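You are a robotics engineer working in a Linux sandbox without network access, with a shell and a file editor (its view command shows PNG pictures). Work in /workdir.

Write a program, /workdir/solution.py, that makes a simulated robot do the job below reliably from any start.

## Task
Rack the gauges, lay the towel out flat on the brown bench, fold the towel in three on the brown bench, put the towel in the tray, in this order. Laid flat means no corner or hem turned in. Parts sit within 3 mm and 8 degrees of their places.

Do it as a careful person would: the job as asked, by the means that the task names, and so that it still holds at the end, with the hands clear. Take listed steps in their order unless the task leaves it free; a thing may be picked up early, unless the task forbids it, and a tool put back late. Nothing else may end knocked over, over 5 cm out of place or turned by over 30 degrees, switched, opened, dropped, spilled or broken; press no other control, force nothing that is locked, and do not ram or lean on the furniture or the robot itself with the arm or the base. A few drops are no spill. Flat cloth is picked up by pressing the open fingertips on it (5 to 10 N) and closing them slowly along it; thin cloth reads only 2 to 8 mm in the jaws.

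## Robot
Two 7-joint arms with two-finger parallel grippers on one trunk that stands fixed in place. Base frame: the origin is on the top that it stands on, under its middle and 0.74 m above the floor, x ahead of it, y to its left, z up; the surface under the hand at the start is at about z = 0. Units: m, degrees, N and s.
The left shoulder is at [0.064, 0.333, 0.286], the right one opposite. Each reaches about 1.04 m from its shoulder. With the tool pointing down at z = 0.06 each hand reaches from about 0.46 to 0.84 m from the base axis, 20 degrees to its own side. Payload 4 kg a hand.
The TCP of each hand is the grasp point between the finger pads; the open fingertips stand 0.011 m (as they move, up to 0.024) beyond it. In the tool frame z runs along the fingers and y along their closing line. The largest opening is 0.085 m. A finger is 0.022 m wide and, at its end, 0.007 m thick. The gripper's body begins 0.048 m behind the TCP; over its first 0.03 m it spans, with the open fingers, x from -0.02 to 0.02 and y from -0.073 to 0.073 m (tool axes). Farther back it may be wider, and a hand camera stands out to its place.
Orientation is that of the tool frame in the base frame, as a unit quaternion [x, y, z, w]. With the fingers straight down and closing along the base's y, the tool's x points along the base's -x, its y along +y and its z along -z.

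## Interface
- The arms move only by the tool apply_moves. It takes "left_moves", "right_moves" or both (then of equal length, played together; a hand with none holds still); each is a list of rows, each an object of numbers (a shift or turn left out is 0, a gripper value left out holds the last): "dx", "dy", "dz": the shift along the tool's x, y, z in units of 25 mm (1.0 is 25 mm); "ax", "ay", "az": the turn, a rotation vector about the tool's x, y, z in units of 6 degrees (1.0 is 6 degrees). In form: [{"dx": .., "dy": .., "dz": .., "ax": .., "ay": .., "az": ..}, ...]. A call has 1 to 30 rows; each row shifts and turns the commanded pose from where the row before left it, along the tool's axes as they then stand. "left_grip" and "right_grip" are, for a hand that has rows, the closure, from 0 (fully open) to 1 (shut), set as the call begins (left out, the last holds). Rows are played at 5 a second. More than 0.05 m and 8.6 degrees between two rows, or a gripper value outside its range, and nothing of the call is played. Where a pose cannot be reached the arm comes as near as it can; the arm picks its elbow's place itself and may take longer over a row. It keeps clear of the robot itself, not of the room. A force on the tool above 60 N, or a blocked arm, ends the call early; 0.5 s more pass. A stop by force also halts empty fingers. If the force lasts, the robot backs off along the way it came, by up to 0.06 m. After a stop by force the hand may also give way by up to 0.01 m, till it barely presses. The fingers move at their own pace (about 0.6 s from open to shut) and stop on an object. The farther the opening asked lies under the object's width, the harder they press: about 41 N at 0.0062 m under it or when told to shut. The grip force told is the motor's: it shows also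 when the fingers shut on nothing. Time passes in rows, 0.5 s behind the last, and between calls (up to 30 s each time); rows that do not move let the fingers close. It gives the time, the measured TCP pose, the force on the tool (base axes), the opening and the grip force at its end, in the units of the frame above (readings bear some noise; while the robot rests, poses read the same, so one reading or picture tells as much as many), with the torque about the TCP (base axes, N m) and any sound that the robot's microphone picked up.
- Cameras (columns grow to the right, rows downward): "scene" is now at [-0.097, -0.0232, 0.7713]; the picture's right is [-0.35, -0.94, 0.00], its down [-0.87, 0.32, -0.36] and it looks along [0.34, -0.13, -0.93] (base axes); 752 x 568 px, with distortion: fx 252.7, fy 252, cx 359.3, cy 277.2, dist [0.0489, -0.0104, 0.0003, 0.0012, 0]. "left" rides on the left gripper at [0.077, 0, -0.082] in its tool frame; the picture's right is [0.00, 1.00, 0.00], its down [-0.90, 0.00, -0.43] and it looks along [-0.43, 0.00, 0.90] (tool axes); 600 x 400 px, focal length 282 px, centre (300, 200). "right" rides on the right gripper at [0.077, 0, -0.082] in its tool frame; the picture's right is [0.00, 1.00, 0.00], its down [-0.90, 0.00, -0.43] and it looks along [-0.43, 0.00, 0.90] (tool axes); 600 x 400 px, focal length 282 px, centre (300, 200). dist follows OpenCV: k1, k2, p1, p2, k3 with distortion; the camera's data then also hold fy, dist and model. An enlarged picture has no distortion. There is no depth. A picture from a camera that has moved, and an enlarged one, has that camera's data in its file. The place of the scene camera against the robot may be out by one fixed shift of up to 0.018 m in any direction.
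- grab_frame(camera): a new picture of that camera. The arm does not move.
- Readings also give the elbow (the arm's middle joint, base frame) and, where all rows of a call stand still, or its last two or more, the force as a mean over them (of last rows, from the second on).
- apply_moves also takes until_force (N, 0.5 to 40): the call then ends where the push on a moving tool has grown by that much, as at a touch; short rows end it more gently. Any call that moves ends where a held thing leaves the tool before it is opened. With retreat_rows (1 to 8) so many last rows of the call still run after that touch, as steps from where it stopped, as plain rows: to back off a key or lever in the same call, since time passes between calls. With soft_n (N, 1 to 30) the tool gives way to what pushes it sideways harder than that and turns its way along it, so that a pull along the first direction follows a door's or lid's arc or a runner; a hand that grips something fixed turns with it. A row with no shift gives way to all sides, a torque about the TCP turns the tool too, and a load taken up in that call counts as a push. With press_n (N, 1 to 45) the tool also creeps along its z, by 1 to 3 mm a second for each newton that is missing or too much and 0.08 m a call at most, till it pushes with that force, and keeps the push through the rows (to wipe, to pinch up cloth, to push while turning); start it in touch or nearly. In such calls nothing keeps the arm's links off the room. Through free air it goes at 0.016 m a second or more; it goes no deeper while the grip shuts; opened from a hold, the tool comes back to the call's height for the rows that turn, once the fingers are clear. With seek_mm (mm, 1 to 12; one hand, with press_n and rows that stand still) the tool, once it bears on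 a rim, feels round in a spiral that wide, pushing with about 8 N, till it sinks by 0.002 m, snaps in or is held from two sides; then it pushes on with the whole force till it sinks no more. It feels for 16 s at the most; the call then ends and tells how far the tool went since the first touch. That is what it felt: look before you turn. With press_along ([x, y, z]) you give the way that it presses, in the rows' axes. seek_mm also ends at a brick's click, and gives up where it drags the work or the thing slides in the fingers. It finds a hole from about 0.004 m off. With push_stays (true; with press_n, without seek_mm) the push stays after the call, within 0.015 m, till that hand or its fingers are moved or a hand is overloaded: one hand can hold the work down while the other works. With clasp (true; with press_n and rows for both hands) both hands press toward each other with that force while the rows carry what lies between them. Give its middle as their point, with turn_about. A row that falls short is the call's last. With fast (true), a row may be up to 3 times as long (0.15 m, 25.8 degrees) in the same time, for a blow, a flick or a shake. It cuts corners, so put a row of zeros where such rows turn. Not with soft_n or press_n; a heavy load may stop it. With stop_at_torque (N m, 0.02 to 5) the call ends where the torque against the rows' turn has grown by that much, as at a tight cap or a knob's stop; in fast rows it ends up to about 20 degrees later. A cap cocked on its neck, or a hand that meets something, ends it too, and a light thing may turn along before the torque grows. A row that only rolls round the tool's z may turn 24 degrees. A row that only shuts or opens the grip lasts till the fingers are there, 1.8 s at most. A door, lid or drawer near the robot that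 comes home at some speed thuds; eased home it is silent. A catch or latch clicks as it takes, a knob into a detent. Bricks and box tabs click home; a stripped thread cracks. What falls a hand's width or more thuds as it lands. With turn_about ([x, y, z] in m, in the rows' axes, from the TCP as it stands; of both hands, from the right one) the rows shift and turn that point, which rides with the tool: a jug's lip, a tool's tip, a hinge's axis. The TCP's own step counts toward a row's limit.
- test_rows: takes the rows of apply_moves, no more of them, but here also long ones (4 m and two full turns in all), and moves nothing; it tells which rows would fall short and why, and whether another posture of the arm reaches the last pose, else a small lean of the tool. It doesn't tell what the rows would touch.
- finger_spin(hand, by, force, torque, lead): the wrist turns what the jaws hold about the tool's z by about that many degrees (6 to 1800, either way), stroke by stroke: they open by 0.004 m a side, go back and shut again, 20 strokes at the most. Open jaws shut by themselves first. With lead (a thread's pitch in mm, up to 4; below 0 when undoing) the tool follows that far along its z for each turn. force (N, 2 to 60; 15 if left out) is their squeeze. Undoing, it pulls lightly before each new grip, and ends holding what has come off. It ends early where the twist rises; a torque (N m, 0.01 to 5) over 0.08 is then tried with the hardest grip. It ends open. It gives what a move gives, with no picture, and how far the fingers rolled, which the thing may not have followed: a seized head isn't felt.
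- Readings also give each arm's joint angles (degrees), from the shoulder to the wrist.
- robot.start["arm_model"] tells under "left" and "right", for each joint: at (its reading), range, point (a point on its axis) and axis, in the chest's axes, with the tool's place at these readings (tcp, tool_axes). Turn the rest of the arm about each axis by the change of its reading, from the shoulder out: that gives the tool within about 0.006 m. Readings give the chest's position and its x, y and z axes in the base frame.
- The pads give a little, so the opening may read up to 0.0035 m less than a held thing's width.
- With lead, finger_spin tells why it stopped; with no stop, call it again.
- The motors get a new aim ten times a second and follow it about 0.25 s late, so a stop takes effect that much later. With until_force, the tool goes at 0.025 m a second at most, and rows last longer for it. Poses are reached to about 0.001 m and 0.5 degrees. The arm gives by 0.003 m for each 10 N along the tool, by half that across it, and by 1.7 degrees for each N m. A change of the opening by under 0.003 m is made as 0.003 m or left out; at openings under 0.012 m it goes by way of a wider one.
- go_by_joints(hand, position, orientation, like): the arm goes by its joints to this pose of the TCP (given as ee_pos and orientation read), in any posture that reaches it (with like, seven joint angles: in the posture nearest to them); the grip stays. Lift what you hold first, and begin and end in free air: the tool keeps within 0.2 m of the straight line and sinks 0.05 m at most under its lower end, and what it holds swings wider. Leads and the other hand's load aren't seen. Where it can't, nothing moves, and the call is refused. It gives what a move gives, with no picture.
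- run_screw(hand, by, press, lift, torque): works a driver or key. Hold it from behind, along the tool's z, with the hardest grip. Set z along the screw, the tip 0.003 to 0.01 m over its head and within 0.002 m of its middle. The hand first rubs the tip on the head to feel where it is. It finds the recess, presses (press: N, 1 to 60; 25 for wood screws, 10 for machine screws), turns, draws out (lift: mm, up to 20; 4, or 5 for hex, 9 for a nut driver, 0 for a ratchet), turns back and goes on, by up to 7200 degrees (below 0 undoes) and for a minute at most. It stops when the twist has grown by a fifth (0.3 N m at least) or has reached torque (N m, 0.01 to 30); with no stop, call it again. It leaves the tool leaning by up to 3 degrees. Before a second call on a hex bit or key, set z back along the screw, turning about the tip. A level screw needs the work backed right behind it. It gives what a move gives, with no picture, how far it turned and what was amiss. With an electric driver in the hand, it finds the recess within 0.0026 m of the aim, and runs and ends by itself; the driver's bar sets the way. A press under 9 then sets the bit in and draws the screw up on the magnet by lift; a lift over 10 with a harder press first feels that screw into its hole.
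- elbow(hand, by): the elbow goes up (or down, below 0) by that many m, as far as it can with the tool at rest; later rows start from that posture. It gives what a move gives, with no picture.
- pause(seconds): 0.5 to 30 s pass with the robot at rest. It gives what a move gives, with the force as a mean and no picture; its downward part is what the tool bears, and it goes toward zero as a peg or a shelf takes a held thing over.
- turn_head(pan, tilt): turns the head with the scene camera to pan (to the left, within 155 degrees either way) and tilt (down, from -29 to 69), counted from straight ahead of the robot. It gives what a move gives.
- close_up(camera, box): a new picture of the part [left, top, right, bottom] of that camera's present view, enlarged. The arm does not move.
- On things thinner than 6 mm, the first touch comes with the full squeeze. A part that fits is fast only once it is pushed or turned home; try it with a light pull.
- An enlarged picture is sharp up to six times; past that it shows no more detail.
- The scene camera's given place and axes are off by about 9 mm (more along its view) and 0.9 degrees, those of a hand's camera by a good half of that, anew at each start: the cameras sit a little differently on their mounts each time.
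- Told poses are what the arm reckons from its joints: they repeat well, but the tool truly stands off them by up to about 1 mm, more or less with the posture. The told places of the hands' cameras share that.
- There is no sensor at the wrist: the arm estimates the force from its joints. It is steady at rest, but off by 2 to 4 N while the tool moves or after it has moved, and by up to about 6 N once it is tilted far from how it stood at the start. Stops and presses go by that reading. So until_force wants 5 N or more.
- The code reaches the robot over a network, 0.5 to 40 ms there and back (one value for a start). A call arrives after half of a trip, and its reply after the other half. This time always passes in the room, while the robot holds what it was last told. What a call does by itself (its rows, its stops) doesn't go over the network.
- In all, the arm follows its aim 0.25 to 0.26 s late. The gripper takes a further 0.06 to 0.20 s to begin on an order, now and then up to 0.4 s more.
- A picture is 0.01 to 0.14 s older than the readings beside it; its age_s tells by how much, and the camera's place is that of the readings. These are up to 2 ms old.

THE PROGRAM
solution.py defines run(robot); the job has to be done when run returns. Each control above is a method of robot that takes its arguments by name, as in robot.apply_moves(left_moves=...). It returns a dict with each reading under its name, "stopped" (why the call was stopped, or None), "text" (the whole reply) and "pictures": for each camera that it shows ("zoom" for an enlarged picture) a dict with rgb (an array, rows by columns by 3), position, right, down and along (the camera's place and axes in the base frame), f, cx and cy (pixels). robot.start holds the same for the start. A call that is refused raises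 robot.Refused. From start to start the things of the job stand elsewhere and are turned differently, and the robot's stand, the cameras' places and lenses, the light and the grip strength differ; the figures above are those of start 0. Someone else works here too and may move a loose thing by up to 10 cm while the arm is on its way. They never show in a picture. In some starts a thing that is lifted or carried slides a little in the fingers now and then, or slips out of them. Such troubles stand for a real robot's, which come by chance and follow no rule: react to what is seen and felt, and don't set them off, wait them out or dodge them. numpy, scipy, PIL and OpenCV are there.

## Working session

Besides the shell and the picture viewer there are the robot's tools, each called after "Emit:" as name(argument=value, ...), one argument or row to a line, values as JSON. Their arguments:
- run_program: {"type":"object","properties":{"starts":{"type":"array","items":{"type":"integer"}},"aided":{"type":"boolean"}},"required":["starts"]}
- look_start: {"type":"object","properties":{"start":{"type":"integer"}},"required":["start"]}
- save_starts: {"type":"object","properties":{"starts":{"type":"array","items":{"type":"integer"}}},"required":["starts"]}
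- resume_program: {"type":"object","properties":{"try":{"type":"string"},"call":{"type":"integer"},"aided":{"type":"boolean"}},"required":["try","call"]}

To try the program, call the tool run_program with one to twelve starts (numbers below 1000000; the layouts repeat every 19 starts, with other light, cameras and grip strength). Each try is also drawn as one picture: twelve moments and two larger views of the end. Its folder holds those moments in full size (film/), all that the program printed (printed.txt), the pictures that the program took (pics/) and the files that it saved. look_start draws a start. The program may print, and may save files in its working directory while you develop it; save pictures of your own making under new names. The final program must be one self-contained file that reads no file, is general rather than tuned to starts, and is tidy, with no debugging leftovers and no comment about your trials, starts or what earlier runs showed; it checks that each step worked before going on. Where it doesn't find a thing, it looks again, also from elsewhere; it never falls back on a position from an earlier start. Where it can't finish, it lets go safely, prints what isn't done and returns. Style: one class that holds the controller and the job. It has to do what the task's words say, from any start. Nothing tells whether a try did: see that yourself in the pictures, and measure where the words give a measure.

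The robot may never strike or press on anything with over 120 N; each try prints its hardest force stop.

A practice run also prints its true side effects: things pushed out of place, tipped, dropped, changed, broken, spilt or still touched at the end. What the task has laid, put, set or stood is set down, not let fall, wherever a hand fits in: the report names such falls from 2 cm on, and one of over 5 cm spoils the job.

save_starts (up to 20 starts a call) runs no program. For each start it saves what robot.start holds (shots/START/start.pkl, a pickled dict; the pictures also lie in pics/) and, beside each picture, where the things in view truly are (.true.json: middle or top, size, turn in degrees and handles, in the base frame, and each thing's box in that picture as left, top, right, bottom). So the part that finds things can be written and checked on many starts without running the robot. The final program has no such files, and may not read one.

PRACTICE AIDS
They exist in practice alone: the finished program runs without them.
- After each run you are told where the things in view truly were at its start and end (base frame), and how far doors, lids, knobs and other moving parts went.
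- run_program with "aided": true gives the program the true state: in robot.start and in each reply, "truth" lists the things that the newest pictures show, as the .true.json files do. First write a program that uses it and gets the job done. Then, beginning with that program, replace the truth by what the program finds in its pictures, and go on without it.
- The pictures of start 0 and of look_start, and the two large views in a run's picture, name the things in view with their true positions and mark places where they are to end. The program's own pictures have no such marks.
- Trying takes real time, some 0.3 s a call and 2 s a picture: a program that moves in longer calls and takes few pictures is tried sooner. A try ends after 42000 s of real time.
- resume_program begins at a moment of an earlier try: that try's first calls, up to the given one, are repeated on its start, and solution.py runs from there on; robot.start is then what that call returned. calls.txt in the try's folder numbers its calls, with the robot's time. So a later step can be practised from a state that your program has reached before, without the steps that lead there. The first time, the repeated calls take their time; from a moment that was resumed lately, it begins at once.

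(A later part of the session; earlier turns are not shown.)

```bash
cd /workdir && cat src/50_gauges.py src/99_tail.py dev.py solution.py lg.sh t_pick.py
```

```text
    # ------------------------------------------------------------------ racking the gauges

    def hole(self, name):
        """Where the end of a racked gauge's plug belongs."""
        return self.at(self.rack.centre, HOLE_FLOOR) + self.turn(2, self.rack.angle) @ [HOLES[name], HOLE_LINE, 0]

    def obstacles(self, without=None):
        """Balls that cover the rack, the tray's rim and the gauges."""
        balls = [[*(gauge.base + along * gauge.axis), radius] for name, gauge in self.gauges.items() if name != without
                 for along, radius in ((0.006, GAUGES[name] / 2), (0.025, 0.008), (0.039, 0.008), (0.053, 0.008))]
        for box, z, radius, count in ((self.rack, 0.0, 0.02, 12), (self.tray, TRAY_HEIGHT - 0.007, 0.007, 24)):
            if box and without is not box:
                rim = self.laid(self.rectangle(box.size - 1.4 * radius, z, count=count), np.array([[*box.centre, box.angle]]))
                balls += [[*point, radius] for point in rim[0, :, 0]]
        return np.array(balls)

    def in_heap(self, gauge):
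        return bool((np.linalg.norm(self.heap - gauge.base[:2], axis=1) < 0.022).any())

    def grips(self, gauge):
        """Poses in which the fingers can shut on a gauge's handle, one row of headings for each tilt."""
        if gauge.axis[2] > 0.8:
            headings, tilts = np.meshgrid(HEADINGS, np.array([0, 12, -12, 24, -24, 34, -34, 44, -42]) * DEG)
            return np.broadcast_to(gauge.base + (0.056 if self.in_heap(gauge) else 0.05) * gauge.axis,
                                   tilts.shape + (3,)), self.attitude(headings, tilts)
        tilts = np.array([[30], [40], [50], [60], [-30], [-40]]) * DEG
        rotations = self.attitude(self.bearing(gauge.axis) + np.pi * (tilts > 0), tilts)
        corner = TIP * rotations[..., 2] - 0.011 * np.sign(tilts)[..., None] * rotations[..., 0]
        middle = gauge.base + 0.04 * gauge.axis
        return self.at(middle, max(0.0015, middle[2] - 0.012)) - corner, rotations

    def hover(self, position):
        return self.at(position, np.maximum(position[..., 2] + 0.05, TRAVEL_HEIGHT))

    def grip_cost(self, hand, name, positions, rotations, opening):
        obstacles, other = self.obstacles(name), self.rest_pose(OTHER[hand])
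        return (self.strain(hand, positions, rotations, opening, obstacles, other)
                + 0.5 * self.strain(hand, self.hover(positions), rotations, opening, obstacles, other))

    def plan_placing(self, hand, name, pose, gauge, goal, limit=50):
        """The cost and the best pose for standing a gauge on goal, which the hand holds as it does at pose."""
        base, axis = (gauge.base - pose[0]) @ pose[1], gauge.axis @ pose[1]
        tilt = np.arctan2(axis[0], -axis[2])
        rotations = self.attitude(HEADINGS, tilt)
        positions = goal - rotations @ base
        way = np.abs(self.posture(hand, positions, rotations) - self.posture(hand, *pose)).max(-1)
        cost = self.grip_cost(hand, name, positions, rotations, 0.032) + 0.25 * way + 1.5 * abs(tilt)
        for index in np.argsort(cost)[:6]:
            if cost[index] < limit:
                start, end = (self.hover(pose[0]), pose[1]), (self.hover(positions[index]), rotations[index])
                if (lack := self.route(hand, start, end, self.rest_pose(OTHER[hand]))[1]) < 0.01:
                    return cost[index] + 100 * lack, (positions[index], rotations[index])
        return np.inf, None

    def plan_carry(self, name, gauge, goal):
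        """The hand and its best pose for taking a gauge that is to stand on goal, or None."""
        options, (positions, rotations) = [], self.grips(gauge)
        for hand in HANDS:
            cost = self.grip_cost(hand, name, positions, rotations, 0.038)
            cost += 0.15 * np.abs(self.posture(hand, positions, rotations) - self.posture(hand, *self.aim[hand])).max(-1)
            cost += self.missed(name, gauge.base) * self.random.random(cost.shape)
            for side in (rotations[..., 0], rotations[..., 1], -rotations[..., 1]):
                beside = positions + 0.022 * side
                cost += 0.15 * (np.linalg.norm(beside[..., None, :2] - self.heap, axis=-1) < 0.016).sum(-1)
            options += [(cost[row, column], hand, (positions[row, column], rotations[row, column]))
                        for row, column in enumerate(cost.argmin(1))]
        best, limit = None, 50
        for cost, hand, pose in sorted(options, key=lambda option: option[0]):
            total = cost + self.plan_placing(hand, name, pose, gauge, goal, limit - cost)[0] if cost < limit else np.inf
            if total < limit:
                best, limit = (hand, pose), total
        return best

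    def free_spots(self, name):
        """Roomy places on the bench where a gauge may be stood in passing, the best first."""
        places = self.at(self.cells(self.on_bench() & (np.indices(MAP.shape) % 15 == 0).all(0)), 0.0)
        things = np.concatenate([self.obstacles(name), self.fixed_balls(), np.c_[self.heap, 0 * self.heap]])
        room = np.minimum(self.gap(np.c_[places, np.zeros(len(places))][:, None], things), -self.outside(self.bench, places))
        if self.tray:
            room = np.minimum(room, self.outside(self.tray, places))
        reach = np.abs([np.linalg.norm(places[:, :2] - self.shoulder[hand][:2], axis=1) - 0.45 for hand in HANDS]).sum(0)
        return places[np.argsort(reach - 8 * np.minimum(room, 0.06))[:8]]

    def check_gauge(self, hand, name):
        """Look where a gauge is now, first as a whole and then closely."""
        gauge = self.find_gauge([self.picture(hand)], name, self.grid_around(self.gauges[name].base, 0.14))
        if gauge:
            ends = gauge.base + np.array([[0], [GAUGE_HEIGHT]]) * gauge.axis
            gauge = self.fit_gauge([self.close_look(hand, ends[:, None] + 0.025 * self.shell())], name, gauge, 0.002)
        return gauge if gauge and gauge.score > 0.14 else None

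    def holds_gauge(self, hand):
        return abs(self.width(hand) - 2 * HANDLE_RADIUS) < 0.004

    def take_gauge(self, name, hand, pose):
        """Look at a gauge once more, grip it and lift it. Tells whether the hand now holds it."""
        expected, (position, rotation) = self.gauges[name], pose
        self.note("take", name, hand, self.posture(hand, position, rotation) / DEG, np.arcsin(rotation[2, 0]) / DEG)
        self.rest([OTHER[hand]])
        self.rise([hand])
        gauge = self.travel({hand: (self.hover(position), rotation)}, 0.038) and self.check_gauge(hand, name)
        self.note("seen", gauge)
        self.misses.append((name, expected.base[:2]))
        if not gauge:
            del self.gauges[name]
            return False
        self.gauges[name] = gauge
        if np.linalg.norm(gauge.base - expected.base) > 0.015 or gauge.axis @ expected.axis < 0.97:
            return False
        positions, rotations = (array.reshape(-1, *array.shape[2:]) for array in self.grips(gauge))
        best = (rotations * rotation).sum((1, 2)).argmax()
        position, rotation = positions[best], rotations[best]
        self.follow({hand: [(position + 0.05 * UP, rotation)]})
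        self.follow({hand: [(position, rotation)]}, until_force=8)
        if self.pose(hand)[0][2] < position[2] + 0.006:
            self.hold([hand], opening=0.0)
            self.note("gripped", self.width(hand), self.force(hand), self.state[hand + "_grasp_force"])
        if self.holds_gauge(hand):
            self.held = (gauge.base - self.aim[hand][0]) @ rotation, gauge.axis @ rotation
            self.slip_out(hand, name)
        else:
            self.hold([hand], opening=0.038)
        self.rise([hand])
        return self.holds_gauge(hand)

    def slip_out(self, hand, name):
        """Draw a gauge sideways from under the towel, so that it doesn't lift a fold."""
        gauge = self.gauges[name]
        if self.in_heap(gauge):
            ways = 0.035 * self.at(self.unit(HEADINGS), 0.0) + 0.004 * UP
            covered = (np.linalg.norm((gauge.base + ways)[:, None, :2] - self.heap, axis=-1) < 0.03).sum(1)
            plugs = np.c_[gauge.base + ways, np.full(len(ways), GAUGES[name] / 2)][:, None]
            cost = (0.2 * covered + 50 * (self.gap(plugs, self.obstacles(name)) < 0.005)
                    + self.grip_cost(hand, name, self.aim[hand][0] + ways, np.tile(self.aim[hand][1], (len(ways), 1, 1)), 0.02))
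            if cost.min() < 50:
                self.shift([hand], ways[cost.argmin()], step=0.01)

    def in_hand(self, hand):
        position, rotation = self.aim[hand]
        return Record(base=position + rotation @ self.held[0], axis=rotation @ self.held[1])

    def measure_held(self, hand, name, view):
        """Find the gauge between the fingers, where it may have slid or swung. Tells by what angle it has."""
        position, rotation = self.pose(hand)
        middle = self.held[0] + 0.04 * self.held[1]
        start = np.array([middle[0], middle[1], middle[2], np.arctan2(self.held[1][0], -self.held[1][2])])

        def held(trials):
            axis = np.stack([np.sin(trials[:, 3]), 0 * trials[:, 3], -np.cos(trials[:, 3])], -1)
            return trials[:, :3] - 0.04 * axis, axis

        def score(trials, reach):
            base, axis = held(trials)
            outline = self.gauge_outline(name, position + base @ rotation.T, axis @ rotation.T, view, True)
            return self.edge_score(view, outline, reach, False)

        for scale in (1, 3, 5):
            fit, quality = self.search(score, start, [0.0015 * scale, 0.0007, 0.0025 * scale, 0.05 * scale], 0.0015, 150 * scale)
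            if quality > 0.48:
                break
        base, axis = held(np.array([start, fit]))
        rays = base[:, None] + np.array([[0], [GAUGE_HEIGHT]]) * axis[:, None] - CAMERA_PLACE
        shifts = np.diff(np.arctan2(rays[..., 0], rays[..., 2]), axis=0) * np.linalg.norm(rays[0], axis=-1)
        self.note("held", base[1] - base[0], shifts, round(fit[3] - start[3], 3), round(quality, 2), scale)
        if quality < 0.42 or np.abs(shifts).max() < 0.0025:
            return 0.0
        self.held = base[1] * [1, 0, 1], axis[1]
        return abs(fit[3] - start[3])

    def look_past_gauge(self, hand, goal):
        gauge = self.in_hand(hand)
        points = np.array([goal + 0.015 * UP, gauge.base, gauge.base + 0.04 * gauge.axis])
        return self.close_look(hand, points[:, None] + 0.035 * self.shell(), 1.0)

    def sight_hole(self, name, view):
        """Where a gauge's hole is by a picture from right over it."""
        outline = self.rack_outline() - [HOLES[name], HOLE_LINE, 0]
        fit, score = self.fit_outline([view], lambda trials: self.laid(outline, trials),
                                      [*self.hole(name)[:2], self.rack.angle], [0.003, 0.003, 0.01], 0.002)
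        self.note("hole", fit[:2] - self.hole(name)[:2], round(score, 2))
        return self.at(fit, HOLE_FLOOR)

    def stand_gauge(self, hand, name, spot=None):
        """Stand the held gauge in its hole, or on a spot of the bench, and let go. Tells whether it was let go."""
        goal = self.hole(name) if spot is None else spot
        _, pose = self.plan_placing(hand, name, self.aim[hand], self.in_hand(hand), goal)
        if not (pose and self.travel({hand: (self.hover(pose[0]), pose[1])}) and self.holds_gauge(hand)):
            return False
        view, rotation = self.look_past_gauge(hand, goal), pose[1]
        if self.measure_held(hand, name, view) > 3.5 * DEG:
            return False
        goal = self.sight_hole(name, view) if spot is None else spot
        position = goal - rotation @ self.held[0]
        if self.follow({hand: [(position + 0.07 * UP, rotation), (position + 0.024 * UP, rotation)]}):
            self.follow({hand: [(position - 0.008 * UP, rotation)]}, until_force=10)
        self.note("down", self.pose(hand)[0] - position, self.force(hand), self.state["stopped"])
        if spot is None and self.holds_gauge(hand) and self.in_hand(hand).base[2] > goal[2] + 0.006:
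            self.hold([hand], 2, press_n=9, seek_mm=5, press_along=(-UP @ rotation).tolist())
            self.measure_held(hand, name, self.look_past_gauge(hand, goal))
            self.note("seek", self.pose(hand)[0] - position, self.force(hand), self.state["stopped"])
        down = self.holds_gauge(hand) and self.in_hand(hand).base[2] < goal[2] + 0.006
        if down:
            self.hold([hand], opening=0.032)
            self.gauges[name] = Record(base=goal, axis=UP)
        self.rise([hand])
        return down

    def is_racked(self, name, views):
        gauge = self.fit_gauge(views, name, Record(base=self.hole(name), axis=UP), 0.003)
        self.note("racked?", name, gauge.base - self.hole(name), round(gauge.score, 2))
        return gauge.score > 0.2 and np.linalg.norm(gauge.base - self.hole(name)) < 0.007

    def rack_gauge(self, name):
        """One attempt at taking a gauge to its hole, or to a spot from where that can be done."""
        gauge, spot = self.gauges[name], None
        plan = self.plan_carry(name, gauge, self.hole(name))
        for place in [] if plan else self.free_spots(name):
            if self.plan_carry(name, Record(base=place, axis=UP), self.hole(name)):
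                plan, spot = self.plan_carry(name, gauge, place), place
                break
        if not plan:
            self.misses.append((name, self.gauges.pop(name).base[:2]))
            return
        hand = plan[0]
        if not self.take_gauge(name, *plan):
            return
        for spot in [spot] * 4 + list(self.free_spots(name)):
            if self.stand_gauge(hand, name, spot):
                if spot is not None:
                    return
                if self.is_racked(name, [self.close_look(hand, self.hole(name) + 0.03 * UP + 0.04 * self.shell())]):
                    return self.racked.add(name)
            if not self.holds_gauge(hand):
                self.gauges = {other: self.gauges[other] for other in self.racked}
                return
        self.require(False, f"the {name} gauge can't be stood anywhere")

    def rack_gauges(self):
        """Rack the gauges: first those whose holes are hemmed in by the robot, last those that the towel touches."""
        def rank(name):
            nearest = np.linalg.norm(self.fixed_balls()[:, :3] - self.hole(name), axis=1).min()
            return self.missed(name, self.gauges[name].base), self.in_heap(self.gauges[name]), nearest

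        surveys = 0
        for _ in range(40):
            if loose := set(self.gauges) - self.racked:
                self.rack_gauge(min(sorted(loose), key=rank))
            elif len(self.racked) == len(GAUGES) or surveys == 8:
                break
            else:
                self.survey()
                surveys += 1
        self.require(len(self.racked) == len(GAUGES), "not racked: " + ", ".join(sorted(set(GAUGES) - self.racked)))

    @staticmethod
    def require(condition, reason):
        if not condition:
            raise RuntimeError(reason)

    def note(self, *words):
        pass

def run(robot):
    Job(robot).run()
import sys,os,time,pickle,copy
sys.path.insert(0,'/workdir')
from job import *
import job
np.set_printoptions(precision=4,suppress=True,linewidth=200)
class Dev(Job):
    verbose=False
    def __init__(s,robot):
        s.T0=time.time(); s.k=0; s.ncall=0
        super().__init__(robot)
    def log(s,*a):
        print('[%.0fs w%.0f c%d v%d]'%(s.state['time_s'],time.time()-s.T0,s.ncall,s.k),*a,flush=True,file=open('log.txt','a') if s.save else sys.stdout)
    note=log
    def call(s,control,**k):
        s.ncall+=1
        try: r=super().call(control,**k)
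        except s.robot.Refused as e: s.log('!! refused',control,e); raise
        if control=='go_by_joints' and r['stopped']: s.log('!! joints',r['stopped'])
        for h in HANDS:
            if h+'_moves' in k:
                e=np.linalg.norm(s.placed(h,s.posture(h,*s.pose(h)))[2]-s.state[h+'_elbow'])
                if e>0.06: s.log('elbow off',h,round(e,3),s.state[h+'_joint angles'])
        if control=='apply_moves':
            txt=[l for l in r['text'].split('\n') if 'reach' in l or 'sound' in l or 'heard' in l]
            if txt or (r['stopped'] and 'as was asked' not in r['stopped']): s.log('!!',r['stopped'],txt)
        return r
    def develop(s,camera,raw):
        v=super().develop(camera,raw)
        s.k+=1
        if s.save:
            st={k:x for k,x in s.state.items() if k!='pictures'}
            r=dict(raw); r['rgb']=cv2.imencode('.png',raw['rgb'])[1]
            pickle.dump(dict(camera=camera,raw=r,state=st,who=sys._getframe(2).f_code.co_name+'/'+sys._getframe(3).f_code.co_name,
                mem=s.memory()),open('v%03d.pkl'%s.k,'wb'))
        return v
    save=True
    def memory(s): return {k:x for k,x in s.__dict__.items() if k not in('robot','state','random','T0','k')}
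    def thing(s,name):
        for t in s.state.get('truth') or []:
            if t['name'].startswith(name): return t
class Fake:
    Refused=KeyError
    def __init__(s,start): s.start=start
def offline(f,cls=None):
    d=pickle.load(open(f,'rb')); d['raw']['rgb']=cv2.imdecode(d['raw']['rgb'],1)
    st=pickle.load(open('/workdir/shots/0/start.pkl','rb'))
    j=(cls or Dev)(Fake(st)); j.save=False; j.__dict__.update(d['mem']); j.state=d['state']; j.save=False
    j.focal={h:281.5 for h in HANDS}; j.__dict__.setdefault('misses',[]); j.room=j.room or j.bench
    if '/007_' in f: j.mount={h:m+[0,-0.0005,0,-0.0128,0,0] for h,m in j.mount.items()}
    return j,d
def loadview(j,f):
    d=pickle.load(open(f,'rb')); d['raw']['rgb']=cv2.imdecode(d['raw']['rgb'],1)
    j.state=d['state']; return j.develop(d['camera'],d['raw'])
import sys; sys.path.insert(0,'/workdir')
from dev import *
import traceback
def run(robot):
    j=Dev(robot)
    try:
        j.get_ready(); j.log('ready',j.mount)
        j.rack_gauges(); j.log('gauges done'); j.rest(HANDS)
        c=j.heap.mean(0)
        for h in HANDS:
            if np.linalg.norm(c-j.shoulder[h][:2])<0.6:
                j.travel({h:j.viewpoint(h,c,0.42)},OPENING); j.picture(h); j.close_look(h,j.at(j.heap,0.03),1.15); j.rest([h])
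        j.log('done')
    except Exception: j.log(traceback.format_exc()); print('FAILED')
#!/bin/bash
# lg.sh run/start [grep -v pattern]
cat /workdir/runs/${1/\//_start}/log.txt | grep -v "${2:-ready}" | sed -e 's/namespace//g; s/np.float..//g; s/array//g; s/stopped in row . (.* hand): the force on the tool changed.*/TOUCH/; s/axis=(\[0., 0., 1.\]), //; s/\(\.[0-9][0-9][0-9]\)[0-9]*/\1/g; s/  */ /g; s/ w[0-9]* / /; s/; the commanded pose.*//' | cut -c1-${W:-170}
from t_view import *
ims=[]
for a in sys.argv[2:]:
    r,ks=a.split(':')
    for k in ks.split(','):
        d=pickle.load(open(glob.glob(f'/workdir/runs/{r.replace("/","_start")}')[0]+'/v%03d.pkl'%int(k),'rb')); im=cv2.resize(cv2.imdecode(d['raw']['rgb'],1),(600,400),interpolation=cv2.INTER_AREA)
        cv2.putText(im,r+':'+k+' '+d['camera']+' '+d['who'],(5,22),0,0.7,(255,0,255),2); ims.append(im)
c=int(sys.argv[1]); sheet(ims,c,min(600,1500//c),'/workdir/v/sheet.png')
```

```bash
cd /workdir && for s in 23 24 25; do echo "=== $s"; W=190 ./lg.sh 009/$s "ready" | head -90; done
```

```text
=== 23
[37s c19 v10] take green right [ 20.769 40.899 108.760 -12.056 53.052 -15.034] -24.0
[46s c24 v12] seen (base=([ 0.375, -0.265, 0. ]), score=(0.512))
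[51s c27 v12] gripped 0.013 [ 1. -0.7 0.2] 33.5
[54s c30 v13] held [-0.001 -0.000 -0.000] [[-0.001 -0.001]] 0.002 0.61 1
[54s c30 v13] hole [-0.002 -0.000] 0.54
[57s c32 v13] down [ 0.000 -0.000 -0.000] [ 1.5 -1.7 1.8] TOUCH
[59s c35 v14] racked? green [-0.002 0.000 0. ] 0.5
[59s c35 v14] take red left [ -76.220 65.826 43.798 -12.482 67.466 -101.714] -12.0
[69s c41 v16] seen (base=([ 0.164, -0.365, 0. ]), score=(0.385))
[74s c44 v16] gripped 0.013 [-1.2 -1.4 0.4] 34.0
[77s c47 v17] held [-0.001 -0.000 0.001] [[-0.000 0.000]] 0.004 0.54 1
[77s c47 v17] hole [-0.002 -0.001] 0.31
[80s c49 v17] down [-0.000 0.000 0.000] [-0.8 -0.3 0.6] TOUCH
[82s c52 v18] racked? red [-0.002 -0.001 0. ] 0.38
[82s c52 v18] take blue left [-54.754 46.028 88.041 0. 45.929 -77.254] 0.0
[86s c56 v20] seen (base=([ 0.363, -0.103, 0. ]), score=(0.566))
[91s c59 v20] gripped 0.013 [-0.6 0.4 1. ] 33.3
[95s c62 v21] held [-0.024 -0.002 0.017] [[-0.010 0.017]] 0.476 0.46 5
[98s c64 v22] held [ 0.018 -0.000 -0.005] [[ 0.013 -0.018]] -0.582 0.42 5
[98s c64 v22] hole [-0.002 0.001] 0.23
[101s c66 v22] down [ 0.000 -0. -0.008] [-2.5 1.3 -0.1] None
[103s c69 v23] racked? blue [-0.011 0.006 0. ] 0.16
[129s c83 v28] take blue left [-87.251 47.219 98.305 58.977 27.455 75.969] -29.999
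[143s c89 v30] seen (base=([ 0.248, -0.274, 0.025]), axis=([-0.844 , 0.529, -0.086]), score=(0.453))
[149s c93 v30] take white left [-70.471 59.348 58.693 10.954 54.359 126.223] -12.0
[152s c96 v32] seen (base=([ 0.332 , -0.296, 0. ]), score=(0.295))
[158s c99 v32] gripped 0.013 [-1.9 -0.1 1.9] 34.2
[162s c102 v33] held [-0.000 0.000 0.002] [[0.001 0.001]] -0.01 0.49 5
[162s c102 v33] hole [-0.000 -0.000] 0.44
[165s c104 v33] down [ 0.000 -0.001 0.001 ] [-1.3 0.7 0. ] TOUCH
[168s c107 v34] racked? white [-0.001 -0.001 0. ] 0.27
[168s c107 v34] take orange right [ 14.496 36.666 112.805 -15.357 38.830 -40.317] -12.0
[180s c113 v36] seen (base=([ 0.431, -0.285, 0. ]), score=(0.576))
[184s c116 v36] gripped 0.013 [ 2.5 -0.4 1.3] 33.6
[188s c119 v37] held [-0.001 -0. 0.000] [[-0.000 -0.001 ]] -0.026 0.62 1
[188s c119 v37] hole [-0.002 0.000] 0.33
[191s c121 v37] down [ 0.000 0. -0. ] [ 2.1 -1. 0.4] TOUCH
[193s c124 v38] racked? orange [-0.001 0.000 0. ] 0.54
[193s c124 v38] take black left [-47.440 40.055 102.198 0. 37.746 -47.440] 0.0
[201s c130 v40] seen (base=([ 0.372, -0.012, 0. ]), score=(0.536))
[206s c133 v40] gripped 0.013 [-0.4 0.7 -0.4] 33.8
[208s c136 v41] held [-0.002 -0.000 0.002] [[-0.000 -0.000]] -0.025 0.57 1
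[208s c136 v41] hole [-0.002 0.000] 0.27
[212s c138 v41] down [ 0.000 -0.000 -0.000] [-0.1 -0.2 -2.1] TOUCH
[214s c141 v42] racked? black [-0.002 -0.000 0. ] 0.57
[374s c215 v72] Traceback (most recent call last):
 File "solution.py", line 8, in run
 j.rack_gauges(); j.log('gauges done'); j.rest(HANDS)
 ~~~~~~~~~~~~~^^
 File "/workdir/job.py", line 1023, in rack_gauges
 self.require(len(self.racked) == len(GAUGES), "not racked: " + ", ".join(sorted(set(GAUGES) - self.racked)))
 ~~~~~~~~~~~~^^^^^^^^^^^^^^^^^^^^^^^^^^^^^^^^^^^^^^^^^^^^^^^^^^^^^^^^^^^^^^^^^^^^^^^^^^^^^^^^^^^^^^^^^^^^^^^^
 File "/workdir/job.py", line 1028, in require
 raise RuntimeError(reason)
RuntimeError: not racked: blue

=== 24
[38s c19 v10] take green left [-73.506 58.648 60.278 8.965 51.660 -40.995] 12.0
[53s c25 v12] seen (base=([ 0.286, -0.319 , 0. ]), score=(0.530))
[59s c28 v12] gripped 0.013 [-1. -1.1 0.3] 24.9
[60s c29 v12] !! stopped in row 2 (left hand): the held thing left the tool
[60s c29 v12] take red left [-55.086 42.537 96.223 0. 41.239 -2.586] 0.0
[65s c34 v14] seen (base=([ 0.339, -0.076, 0. ]), score=(0.509))
[69s c37 v14] gripped 0.013 [-0.8 -1.2 0.9] 25.3
[76s c41 v15] held [-0.003 -0.000 0.002] [[-0.001 -0.001]] -0.021 0.59 1
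[76s c41 v15] hole [-0.003 -0.002] 0.36
[79s c43 v15] down [-0.000 -0.000 -0.000] [-2.3 -0.5 1.1] TOUCH
[81s c46 v16] racked? red [-0.003 -0.001 0. ] 0.52
[81s c46 v16] take blue left [-57.347 37.845 107.505 0. 34.648 137.652] 0.0
[87s c50 v18] seen (base=([ 0.287, -0.036, 0. ]), score=(0.603))
[92s c53 v18] gripped 0.013 [-0.3 -1.5 0.3] 25.0
[93s c54 v18] !! stopped in row 2 (left hand): the held thing left the tool
[93s c54 v18] take white left [-50.876 39.527 103.422 0. 37.050 144.123] 0.0
[95s c58 v20] seen (base=([ 0.346 , -0.027, 0. ]), score=(0.522))
[100s c61 v20] gripped 0.013 [-1.1 -1.9 1.1] 24.7
[103s c64 v21] held [ 0. 0.000 -0.000] [[-0.000 -0.000]] -0.014 0.53 1
[103s c64 v21] hole [-0.003 -0.001] 0.51
[106s c66 v21] down [ 0.000 -0.000 -0.000] [-0.7 -0.3 0.6] TOUCH
[108s c69 v22] racked? white [-0.002 -0.001 0. ] 0.51
[108s c69 v22] take orange right [ 17.619 37.265 111.210 -14.258 40.204 -38.271] -12.0
[121s c75 v24] seen (base=([ 0.433, -0.264, 0. ]), score=(0.566))
[126s c78 v24] gripped 0.013 [ 0.5 -0.8 0.3] 24.9
[129s c81 v25] held [-0.001 0.000 0.000] [[-0.000 -0.001]] -0.024 0.63 1
[129s c81 v25] hole [-0.002 -0.000] 0.37
[132s c83 v25] down [-0.000 -0.000 -0. ] [ 0.2 -1.1 0.1] TOUCH
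[134s c86 v26] racked? orange [-0.002 -0.001 0. ] 0.51
[134s c86 v26] take black left [-58.853 55.787 65.434 0. 58.778 -58.853] 0.0
[143s c92 v28] seen (base=([ 0.376, -0.198, 0. ]), score=(0.594))
[149s c95 v28] gripped 0.013 [-2. 0.6 1.9] 24.6
[152s c98 v29] held [-0.001 0.000 0.001] [[-0.000 -0.000]] -0.013 0.59 1
[152s c98 v29] hole [-0.001 -0.002] 0.39
[155s c100 v29] down [ 0.000 -0.000 0.015 ] [-1.2 -1.1 -1.3] TOUCH
[158s c101 v29] !! stopped in row 2 (left hand): it sank and bears again, or is held from two sides
[158s c102 v30] held [-0.002 0.000 0.002] [[-0.001 -0.000]] -0.023 0.57 1
[158s c102 v30] seek [-0.000 0.001 -0.000] [-0.4 -2.3 -2.2] None
[160s c105 v31] racked? black [-0.002 -0.002 0. ] 0.53
[160s c105 v31] take green left [-74.487 59.420 58.497 10.386 53.911 -50.016] 12.0
[164s c108 v32] seen None
[164s c108 v32] take blue left [-58.135 37.423 108.538 0. 34.037 -88.135 ] 0.0
[168s c112 v34] seen (base=([ 0.332 , -0.064 , 0.017]), axis=([-0.218, -0.962, -0.162]), score=(0.443))
[168s c112 v34] take blue left [ -71.030 71.061 49.190 19.852 94.942 -152.846] 39.999
[173s c115 v36] seen (base=([ 0.331, -0.065, 0.009]), axis=([-0.223, -0.970, -0.095]), score=(0.536))
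[178s c118 v36] gripped 0.013 [-1.7 -1. -0.2] 25.0
[182s c120 v36] !! joints stopped (left hand): the held thing left the tool
[239s c148 v47] take blue left [-59.562 46.879 122.924 -87.801 39.288 -15.973] -39.999
[257s c153 v49] seen (base=([ 0.120, -0.090, 0.010]), axis=([-0.860, -0.492 , -0.133]), score=(0.425))
[633s c310 v115] Traceback (most recent call last):
 File "solution.py", line 8, in run
 j.rack_gauges(); j.log('gauges done'); j.rest(HANDS)
 ~~~~~~~~~~~~~^^
 File "/workdir/job.py", line 1023, in rack_gauges
 self.require(len(self.racked) == len(GAUGES), "not racked: " + ", ".join(sorted(set(GAUGES) - self.racked)))
 ~~~~~~~~~~~~^^^^^^^^^^^^^^^^^^^^^^^^^^^^^^^^^^^^^^^^^^^^^^^^^^^^^^^^^^^^^^^^^^^^^^^^^^^^^^^^^^^^^^^^^^^^^^^^
 File "/workdir/job.py", line 1028, in require
 raise RuntimeError(reason)
RuntimeError: not racked: blue, green

=== 25
[37s c19 v10] take black right [-29.419 43.481 101.774 -3.290 58.630 -4.612] -24.0
[45s c24 v12] seen (base=([ 0.35 , -0.508, 0. ]), score=(0.582))
[50s c27 v12] gripped 0.014 [ 0.5 -0.5 0.6] 22.2
[53s c30 v13] held [ 0. 0.001 -0.000] [[-0.000 -0.001]] -0.055 0.57 1
[53s c30 v13] hole [-0.003 0.000] 0.38
[56s c32 v13] down [ 0.000 0.000 -0.000] [0.7 0.8 3. ] TOUCH
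[58s c35 v14] racked? black [-0.004 0.000 0. ] 0.51
[58s c35 v14] take orange right [-52.440 47.816 85.478 10.264 55.676 38.596] -12.0
[62s c39 v16] seen (base=([ 0.395, -0.692, 0. ]), score=(0.609))
[66s c42 v16] gripped 0.014 [1.3 0.1 1.5] 22.9
[70s c45 v17] held [-0.001 0.000 0.001 ] [[-0.001 -0.001]] -0.043 0.6 1
[70s c45 v17] hole [-0.003 0.000] 0.38
[73s c47 v17] down [-0.000 0.000 -0.000] [ 0.5 -0.6 0.4] TOUCH
[75s c50 v18] racked? orange [-0.004 0.000 0. ] 0.53
[75s c50 v18] take white right [-17.480 30.418 129.823 10.787 30.882 17.717] -12.0
[78s c54 v20] seen (base=([ 0.315, -0.382 , 0. ]), score=(0.570))
[82s c57 v20] gripped 0.014 [ 0.1 -0.9 2.5] 22.9
[85s c60 v21] held [-0.001 0.000 0.000] [[-0.001 -0.002]] -0.075 0.52 1
[87s c62 v22] held [-0.000 0.000 0.000] [[-0.000 -0.000]] -0.013 0.51 1
[87s c62 v22] hole [-0.003 0.001] 0.55
[90s c64 v22] down [-0.001 0.000 -0.000] [-1.1 -0.1 0.8] TOUCH
[91s c67 v23] racked? white [-0.002 0.000 0. ] 0.51
[91s c67 v23] take blue right [-14.823 29.916 127.828 0. 22.255 -14.823] 0.0
[94s c71 v25] seen (base=([ 0.374, -0.414, 0. ]), score=(0.532))
[99s c74 v25] gripped 0.013 [ 0.2 -0.3 0.4] 22.5
[102s c77 v26] held [-0.001 0.000 0.001] [[-0.000 -0.001]] -0.038 0.54 1
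[102s c77 v26] hole [-0.003 0.000] 0.38
[105s c79 v26] down [-0.000 0.000 -0.000] [0.4 1.1 3.1] TOUCH
[107s c82 v27] racked? blue [-0.003 0.000 0. ] 0.48
[107s c82 v27] take green right [-23.029 36.354 113.511 24.288 29.303 83.298] -12.0
[113s c86 v29] seen (base=([ 0.468, -0.439, 0. ]), score=(0.535))
[118s c89 v29] gripped 0.013 [ 0.1 -0.1 1.7] 22.2
[121s c92 v30] held [-0.002 -0.000 0.001] [[-0.001 -0.001]] -0.024 0.6 1
[121s c92 v30] hole [-0.004 0.000] 0.44
[124s c94 v30] down [-0.000 0.000 -0. ] [-0.5 -0.9 1.5] TOUCH
[126s c97 v31] racked? green [-0.003 0.001 0. ] 0.57
[126s c97 v31] take red right [ -3.614 31.619 123.225 0. 25.155 -3.614] 0.0
[131s c101 v33] seen (base=([ 0.413, -0.356, 0. ]), score=(0.439))
[136s c104 v33] gripped 0.014 [-0.3 0.2 1.1] 22.4
[139s c106 v33] !! joints stopped (right hand): the held thing left the tool
[481s c247 v92] Traceback (most recent call last):
 File "solution.py", line 8, in run
 j.rack_gauges(); j.log('gauges done'); j.rest(HANDS)
 ~~~~~~~~~~~~~^^
 File "/workdir/job.py", line 1023, in rack_gauges
 self.require(len(self.racked) == len(GAUGES), "not racked: " + ", ".join(sorted(set(GAUGES) - self.racked)))
 ~~~~~~~~~~~~^^^^^^^^^^^^^^^^^^^^^^^^^^^^^^^^^^^^^^^^^^^^^^^^^^^^^^^^^^^^^^^^^^^^^^^^^^^^^^^^^^^^^^^^^^^^^^^^
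 File "/workdir/job.py", line 1028, in require
 raise RuntimeError(reason)
RuntimeError: not racked: red
```

```bash
cd /workdir && ls runs | tr '\n' ' '; echo; ls runs/009_start24 | grep -v "^v[0-9]" ; cat runs/009_start24/printed.txt | head; sed -n 25,32p runs/009_start24/calls.txt | cut -c1-300; ls runs/009_start24/film; cat t_view.py; cat t_find.py
```

```text
002_start1 003_start1 004_start13 004_start14 004_start18 004_start4 005_start18 006_start18 007_start0 007_start1 007_start10 007_start12 007_start14 007_start16 007_start17 007_start3 007_start4 007_start6 007_start8 007_start9 008_start0 008_start10 008_start16 008_start3 009_start19 009_start20 009_start21 009_start22 009_start23 009_start24 009_start25 009_start26 009_start27 009_start28 009_start29 009_start35 
calls.txt
film
film.png
log.txt
pics
printed.txt
solution.py
FAILED
25 52.8 s close_up
26 54.4 s apply_moves
27 56.9 s apply_moves
28 58.8 s apply_moves
29 59.8 s apply_moves
30 62.2 s go_by_joints
31 63.7 s go_by_joints
32 64.8 s apply_moves
00_0s.png
01_27s.png
02_57s.png
03_86s.png
04_113s.png
05_142s.png
06_177s.png
07_228s.png
08_298s.png
09_419s.png
10_520s.png
11_633s.png
import sys; sys.path.insert(0,'/workdir')
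from dev import *
import glob
def sheet(ims,cols,w,out):
    rows=[]
    ims=[cv2.resize(i,(w,int(w*2/3)),interpolation=cv2.INTER_AREA) for i in ims]
    while len(ims)%cols: ims.append(ims[0]*0)
    cv2.imwrite(out,np.vstack([np.hstack(ims[i:i+cols]) for i in range(0,len(ims),cols)])[...,::-1])
if __name__=='__main__':
    fs=sorted(glob.glob(sys.argv[1]+'/v*.pkl'))
    if len(sys.argv)>2:
        a,b=map(int,sys.argv[2].split('-')); fs=[f for f in fs if a<=int(f[-7:-4])<=b]
    cols=int(sys.argv[3]) if len(sys.argv)>3 else 3
    ims=[]
    for f in fs:
        d=pickle.load(open(f,'rb')); im=cv2.imdecode(d['raw']['rgb'],1)
        im=cv2.resize(im,(600,400),interpolation=cv2.INTER_AREA)
        cv2.putText(im,f[-7:-4]+' '+d['camera']+' '+d['who'],(5,22),0,0.7,(255,0,255),2); ims.append(im)
    sheet(ims,cols,1500//cols,'/workdir/v/sheet.png')
from dev import *
import glob,json
from t_view import sheet
def truth(s):
    T={}
    for f in glob.glob(f'/workdir/runs/007_start{s}/v*.pkl'):
        for t in pickle.load(open(f,'rb'))['state']['truth']: T.setdefault(t['name'],t)
    return T
def crop(j,vs,n,g,txt,held=False):
    v=j.best_views(vs,g.base+np.array([[.01],[.035],[.06]])*g.axis)[0]
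    P=j.pixels(v,j.gauge_outline(n,g.base[None],g.axis,v,held))[0]; c=P.mean((0,1)); k=200/max(60,1.5*np.ptp(P.reshape(-1,2),axis=0).max())
    im=cv2.warpAffine(v.rgb,np.array([[k,0,150-k*c[0]],[0,k,100-k*c[1]]]),(300,200),flags=cv2.INTER_CUBIC)
    for a,b in (P-c)*k+[150,100]: cv2.line(im,tuple(np.int32(a*16)),tuple(np.int32((a+.6*(b-a))*16)),(0,255,255),1,cv2.LINE_AA,4)
    cv2.putText(im,txt,(3,16),0,.6,(255,0,255),2); return im
if __name__=='__main__':
  ims=[]
  for r,s,a,b in [('008',0,4,9),('008',3,4,8),('008',10,4,5),('008',16,4,8)]+[('007',s,4,9) for s in (6,9,14,17)]:
    fs=sorted(glob.glob(f'runs/{r}_start{s}/v*.pkl')); j,d=offline(fs[b-1]); T=truth(s); t0=time.time()
    vs=[loadview(j,f) for f in fs[a-1:b]]
    j.tray=j.find_level(vs,'blue',TRAY_SIZE,TRAY_HEIGHT,j.tray_outline()); j.rack=j.find_level(vs,'wood',RACK_SIZE,RACK_HEIGHT,j.rack_outline()); t1=time.time()
    o=[]
    for n in GAUGES:
        c=np.array(T[n+' plug gauge']['centre']); j.mistaken=[]
        g=j.find_gauge(vs,n); o.append('%s %.0f %.2f%s'%(n[:3],1000*np.linalg.norm(g.base[:2]-c[:2]),g.score,'' if g.axis[2]==1 else 'L') if g else n+' NONE')
        if g and g.score<0.33: ims.append(crop(j,vs,n,g,f'{s} '+o[-1]))
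    t2=time.time()
    for k,n in enumerate(GAUGES):
        if k not in(2,3,5): continue
        c=np.array(T[n+' plug gauge']['centre']); j.mistaken=[c+[x,y,0] for x in np.arange(-.06,.061,.02) for y in np.arange(-.06,.061,.02)]
        g=j.find_gauge(vs,n); o[k]+=' (%.2f%s)'%(g.score,'' if g.axis[2]==1 else 'L') if g else ''
        if g and g.score>0.22: ims.append(crop(j,vs,n,g,f'{s} F {n} %.2f'%g.score))
    print(r,s,j.rack.centre,' | '.join(o),round(t1-t0),round(t2-t1),flush=True)
  sheet(ims[:30],6,250,'v/sheet.png')
```

```bash
cd /workdir && python3 t_pick.py 3 009/23:20,21,22,23,30 009/24:34,36,49 009/25:33 && echo ok
```

```text
ok
```

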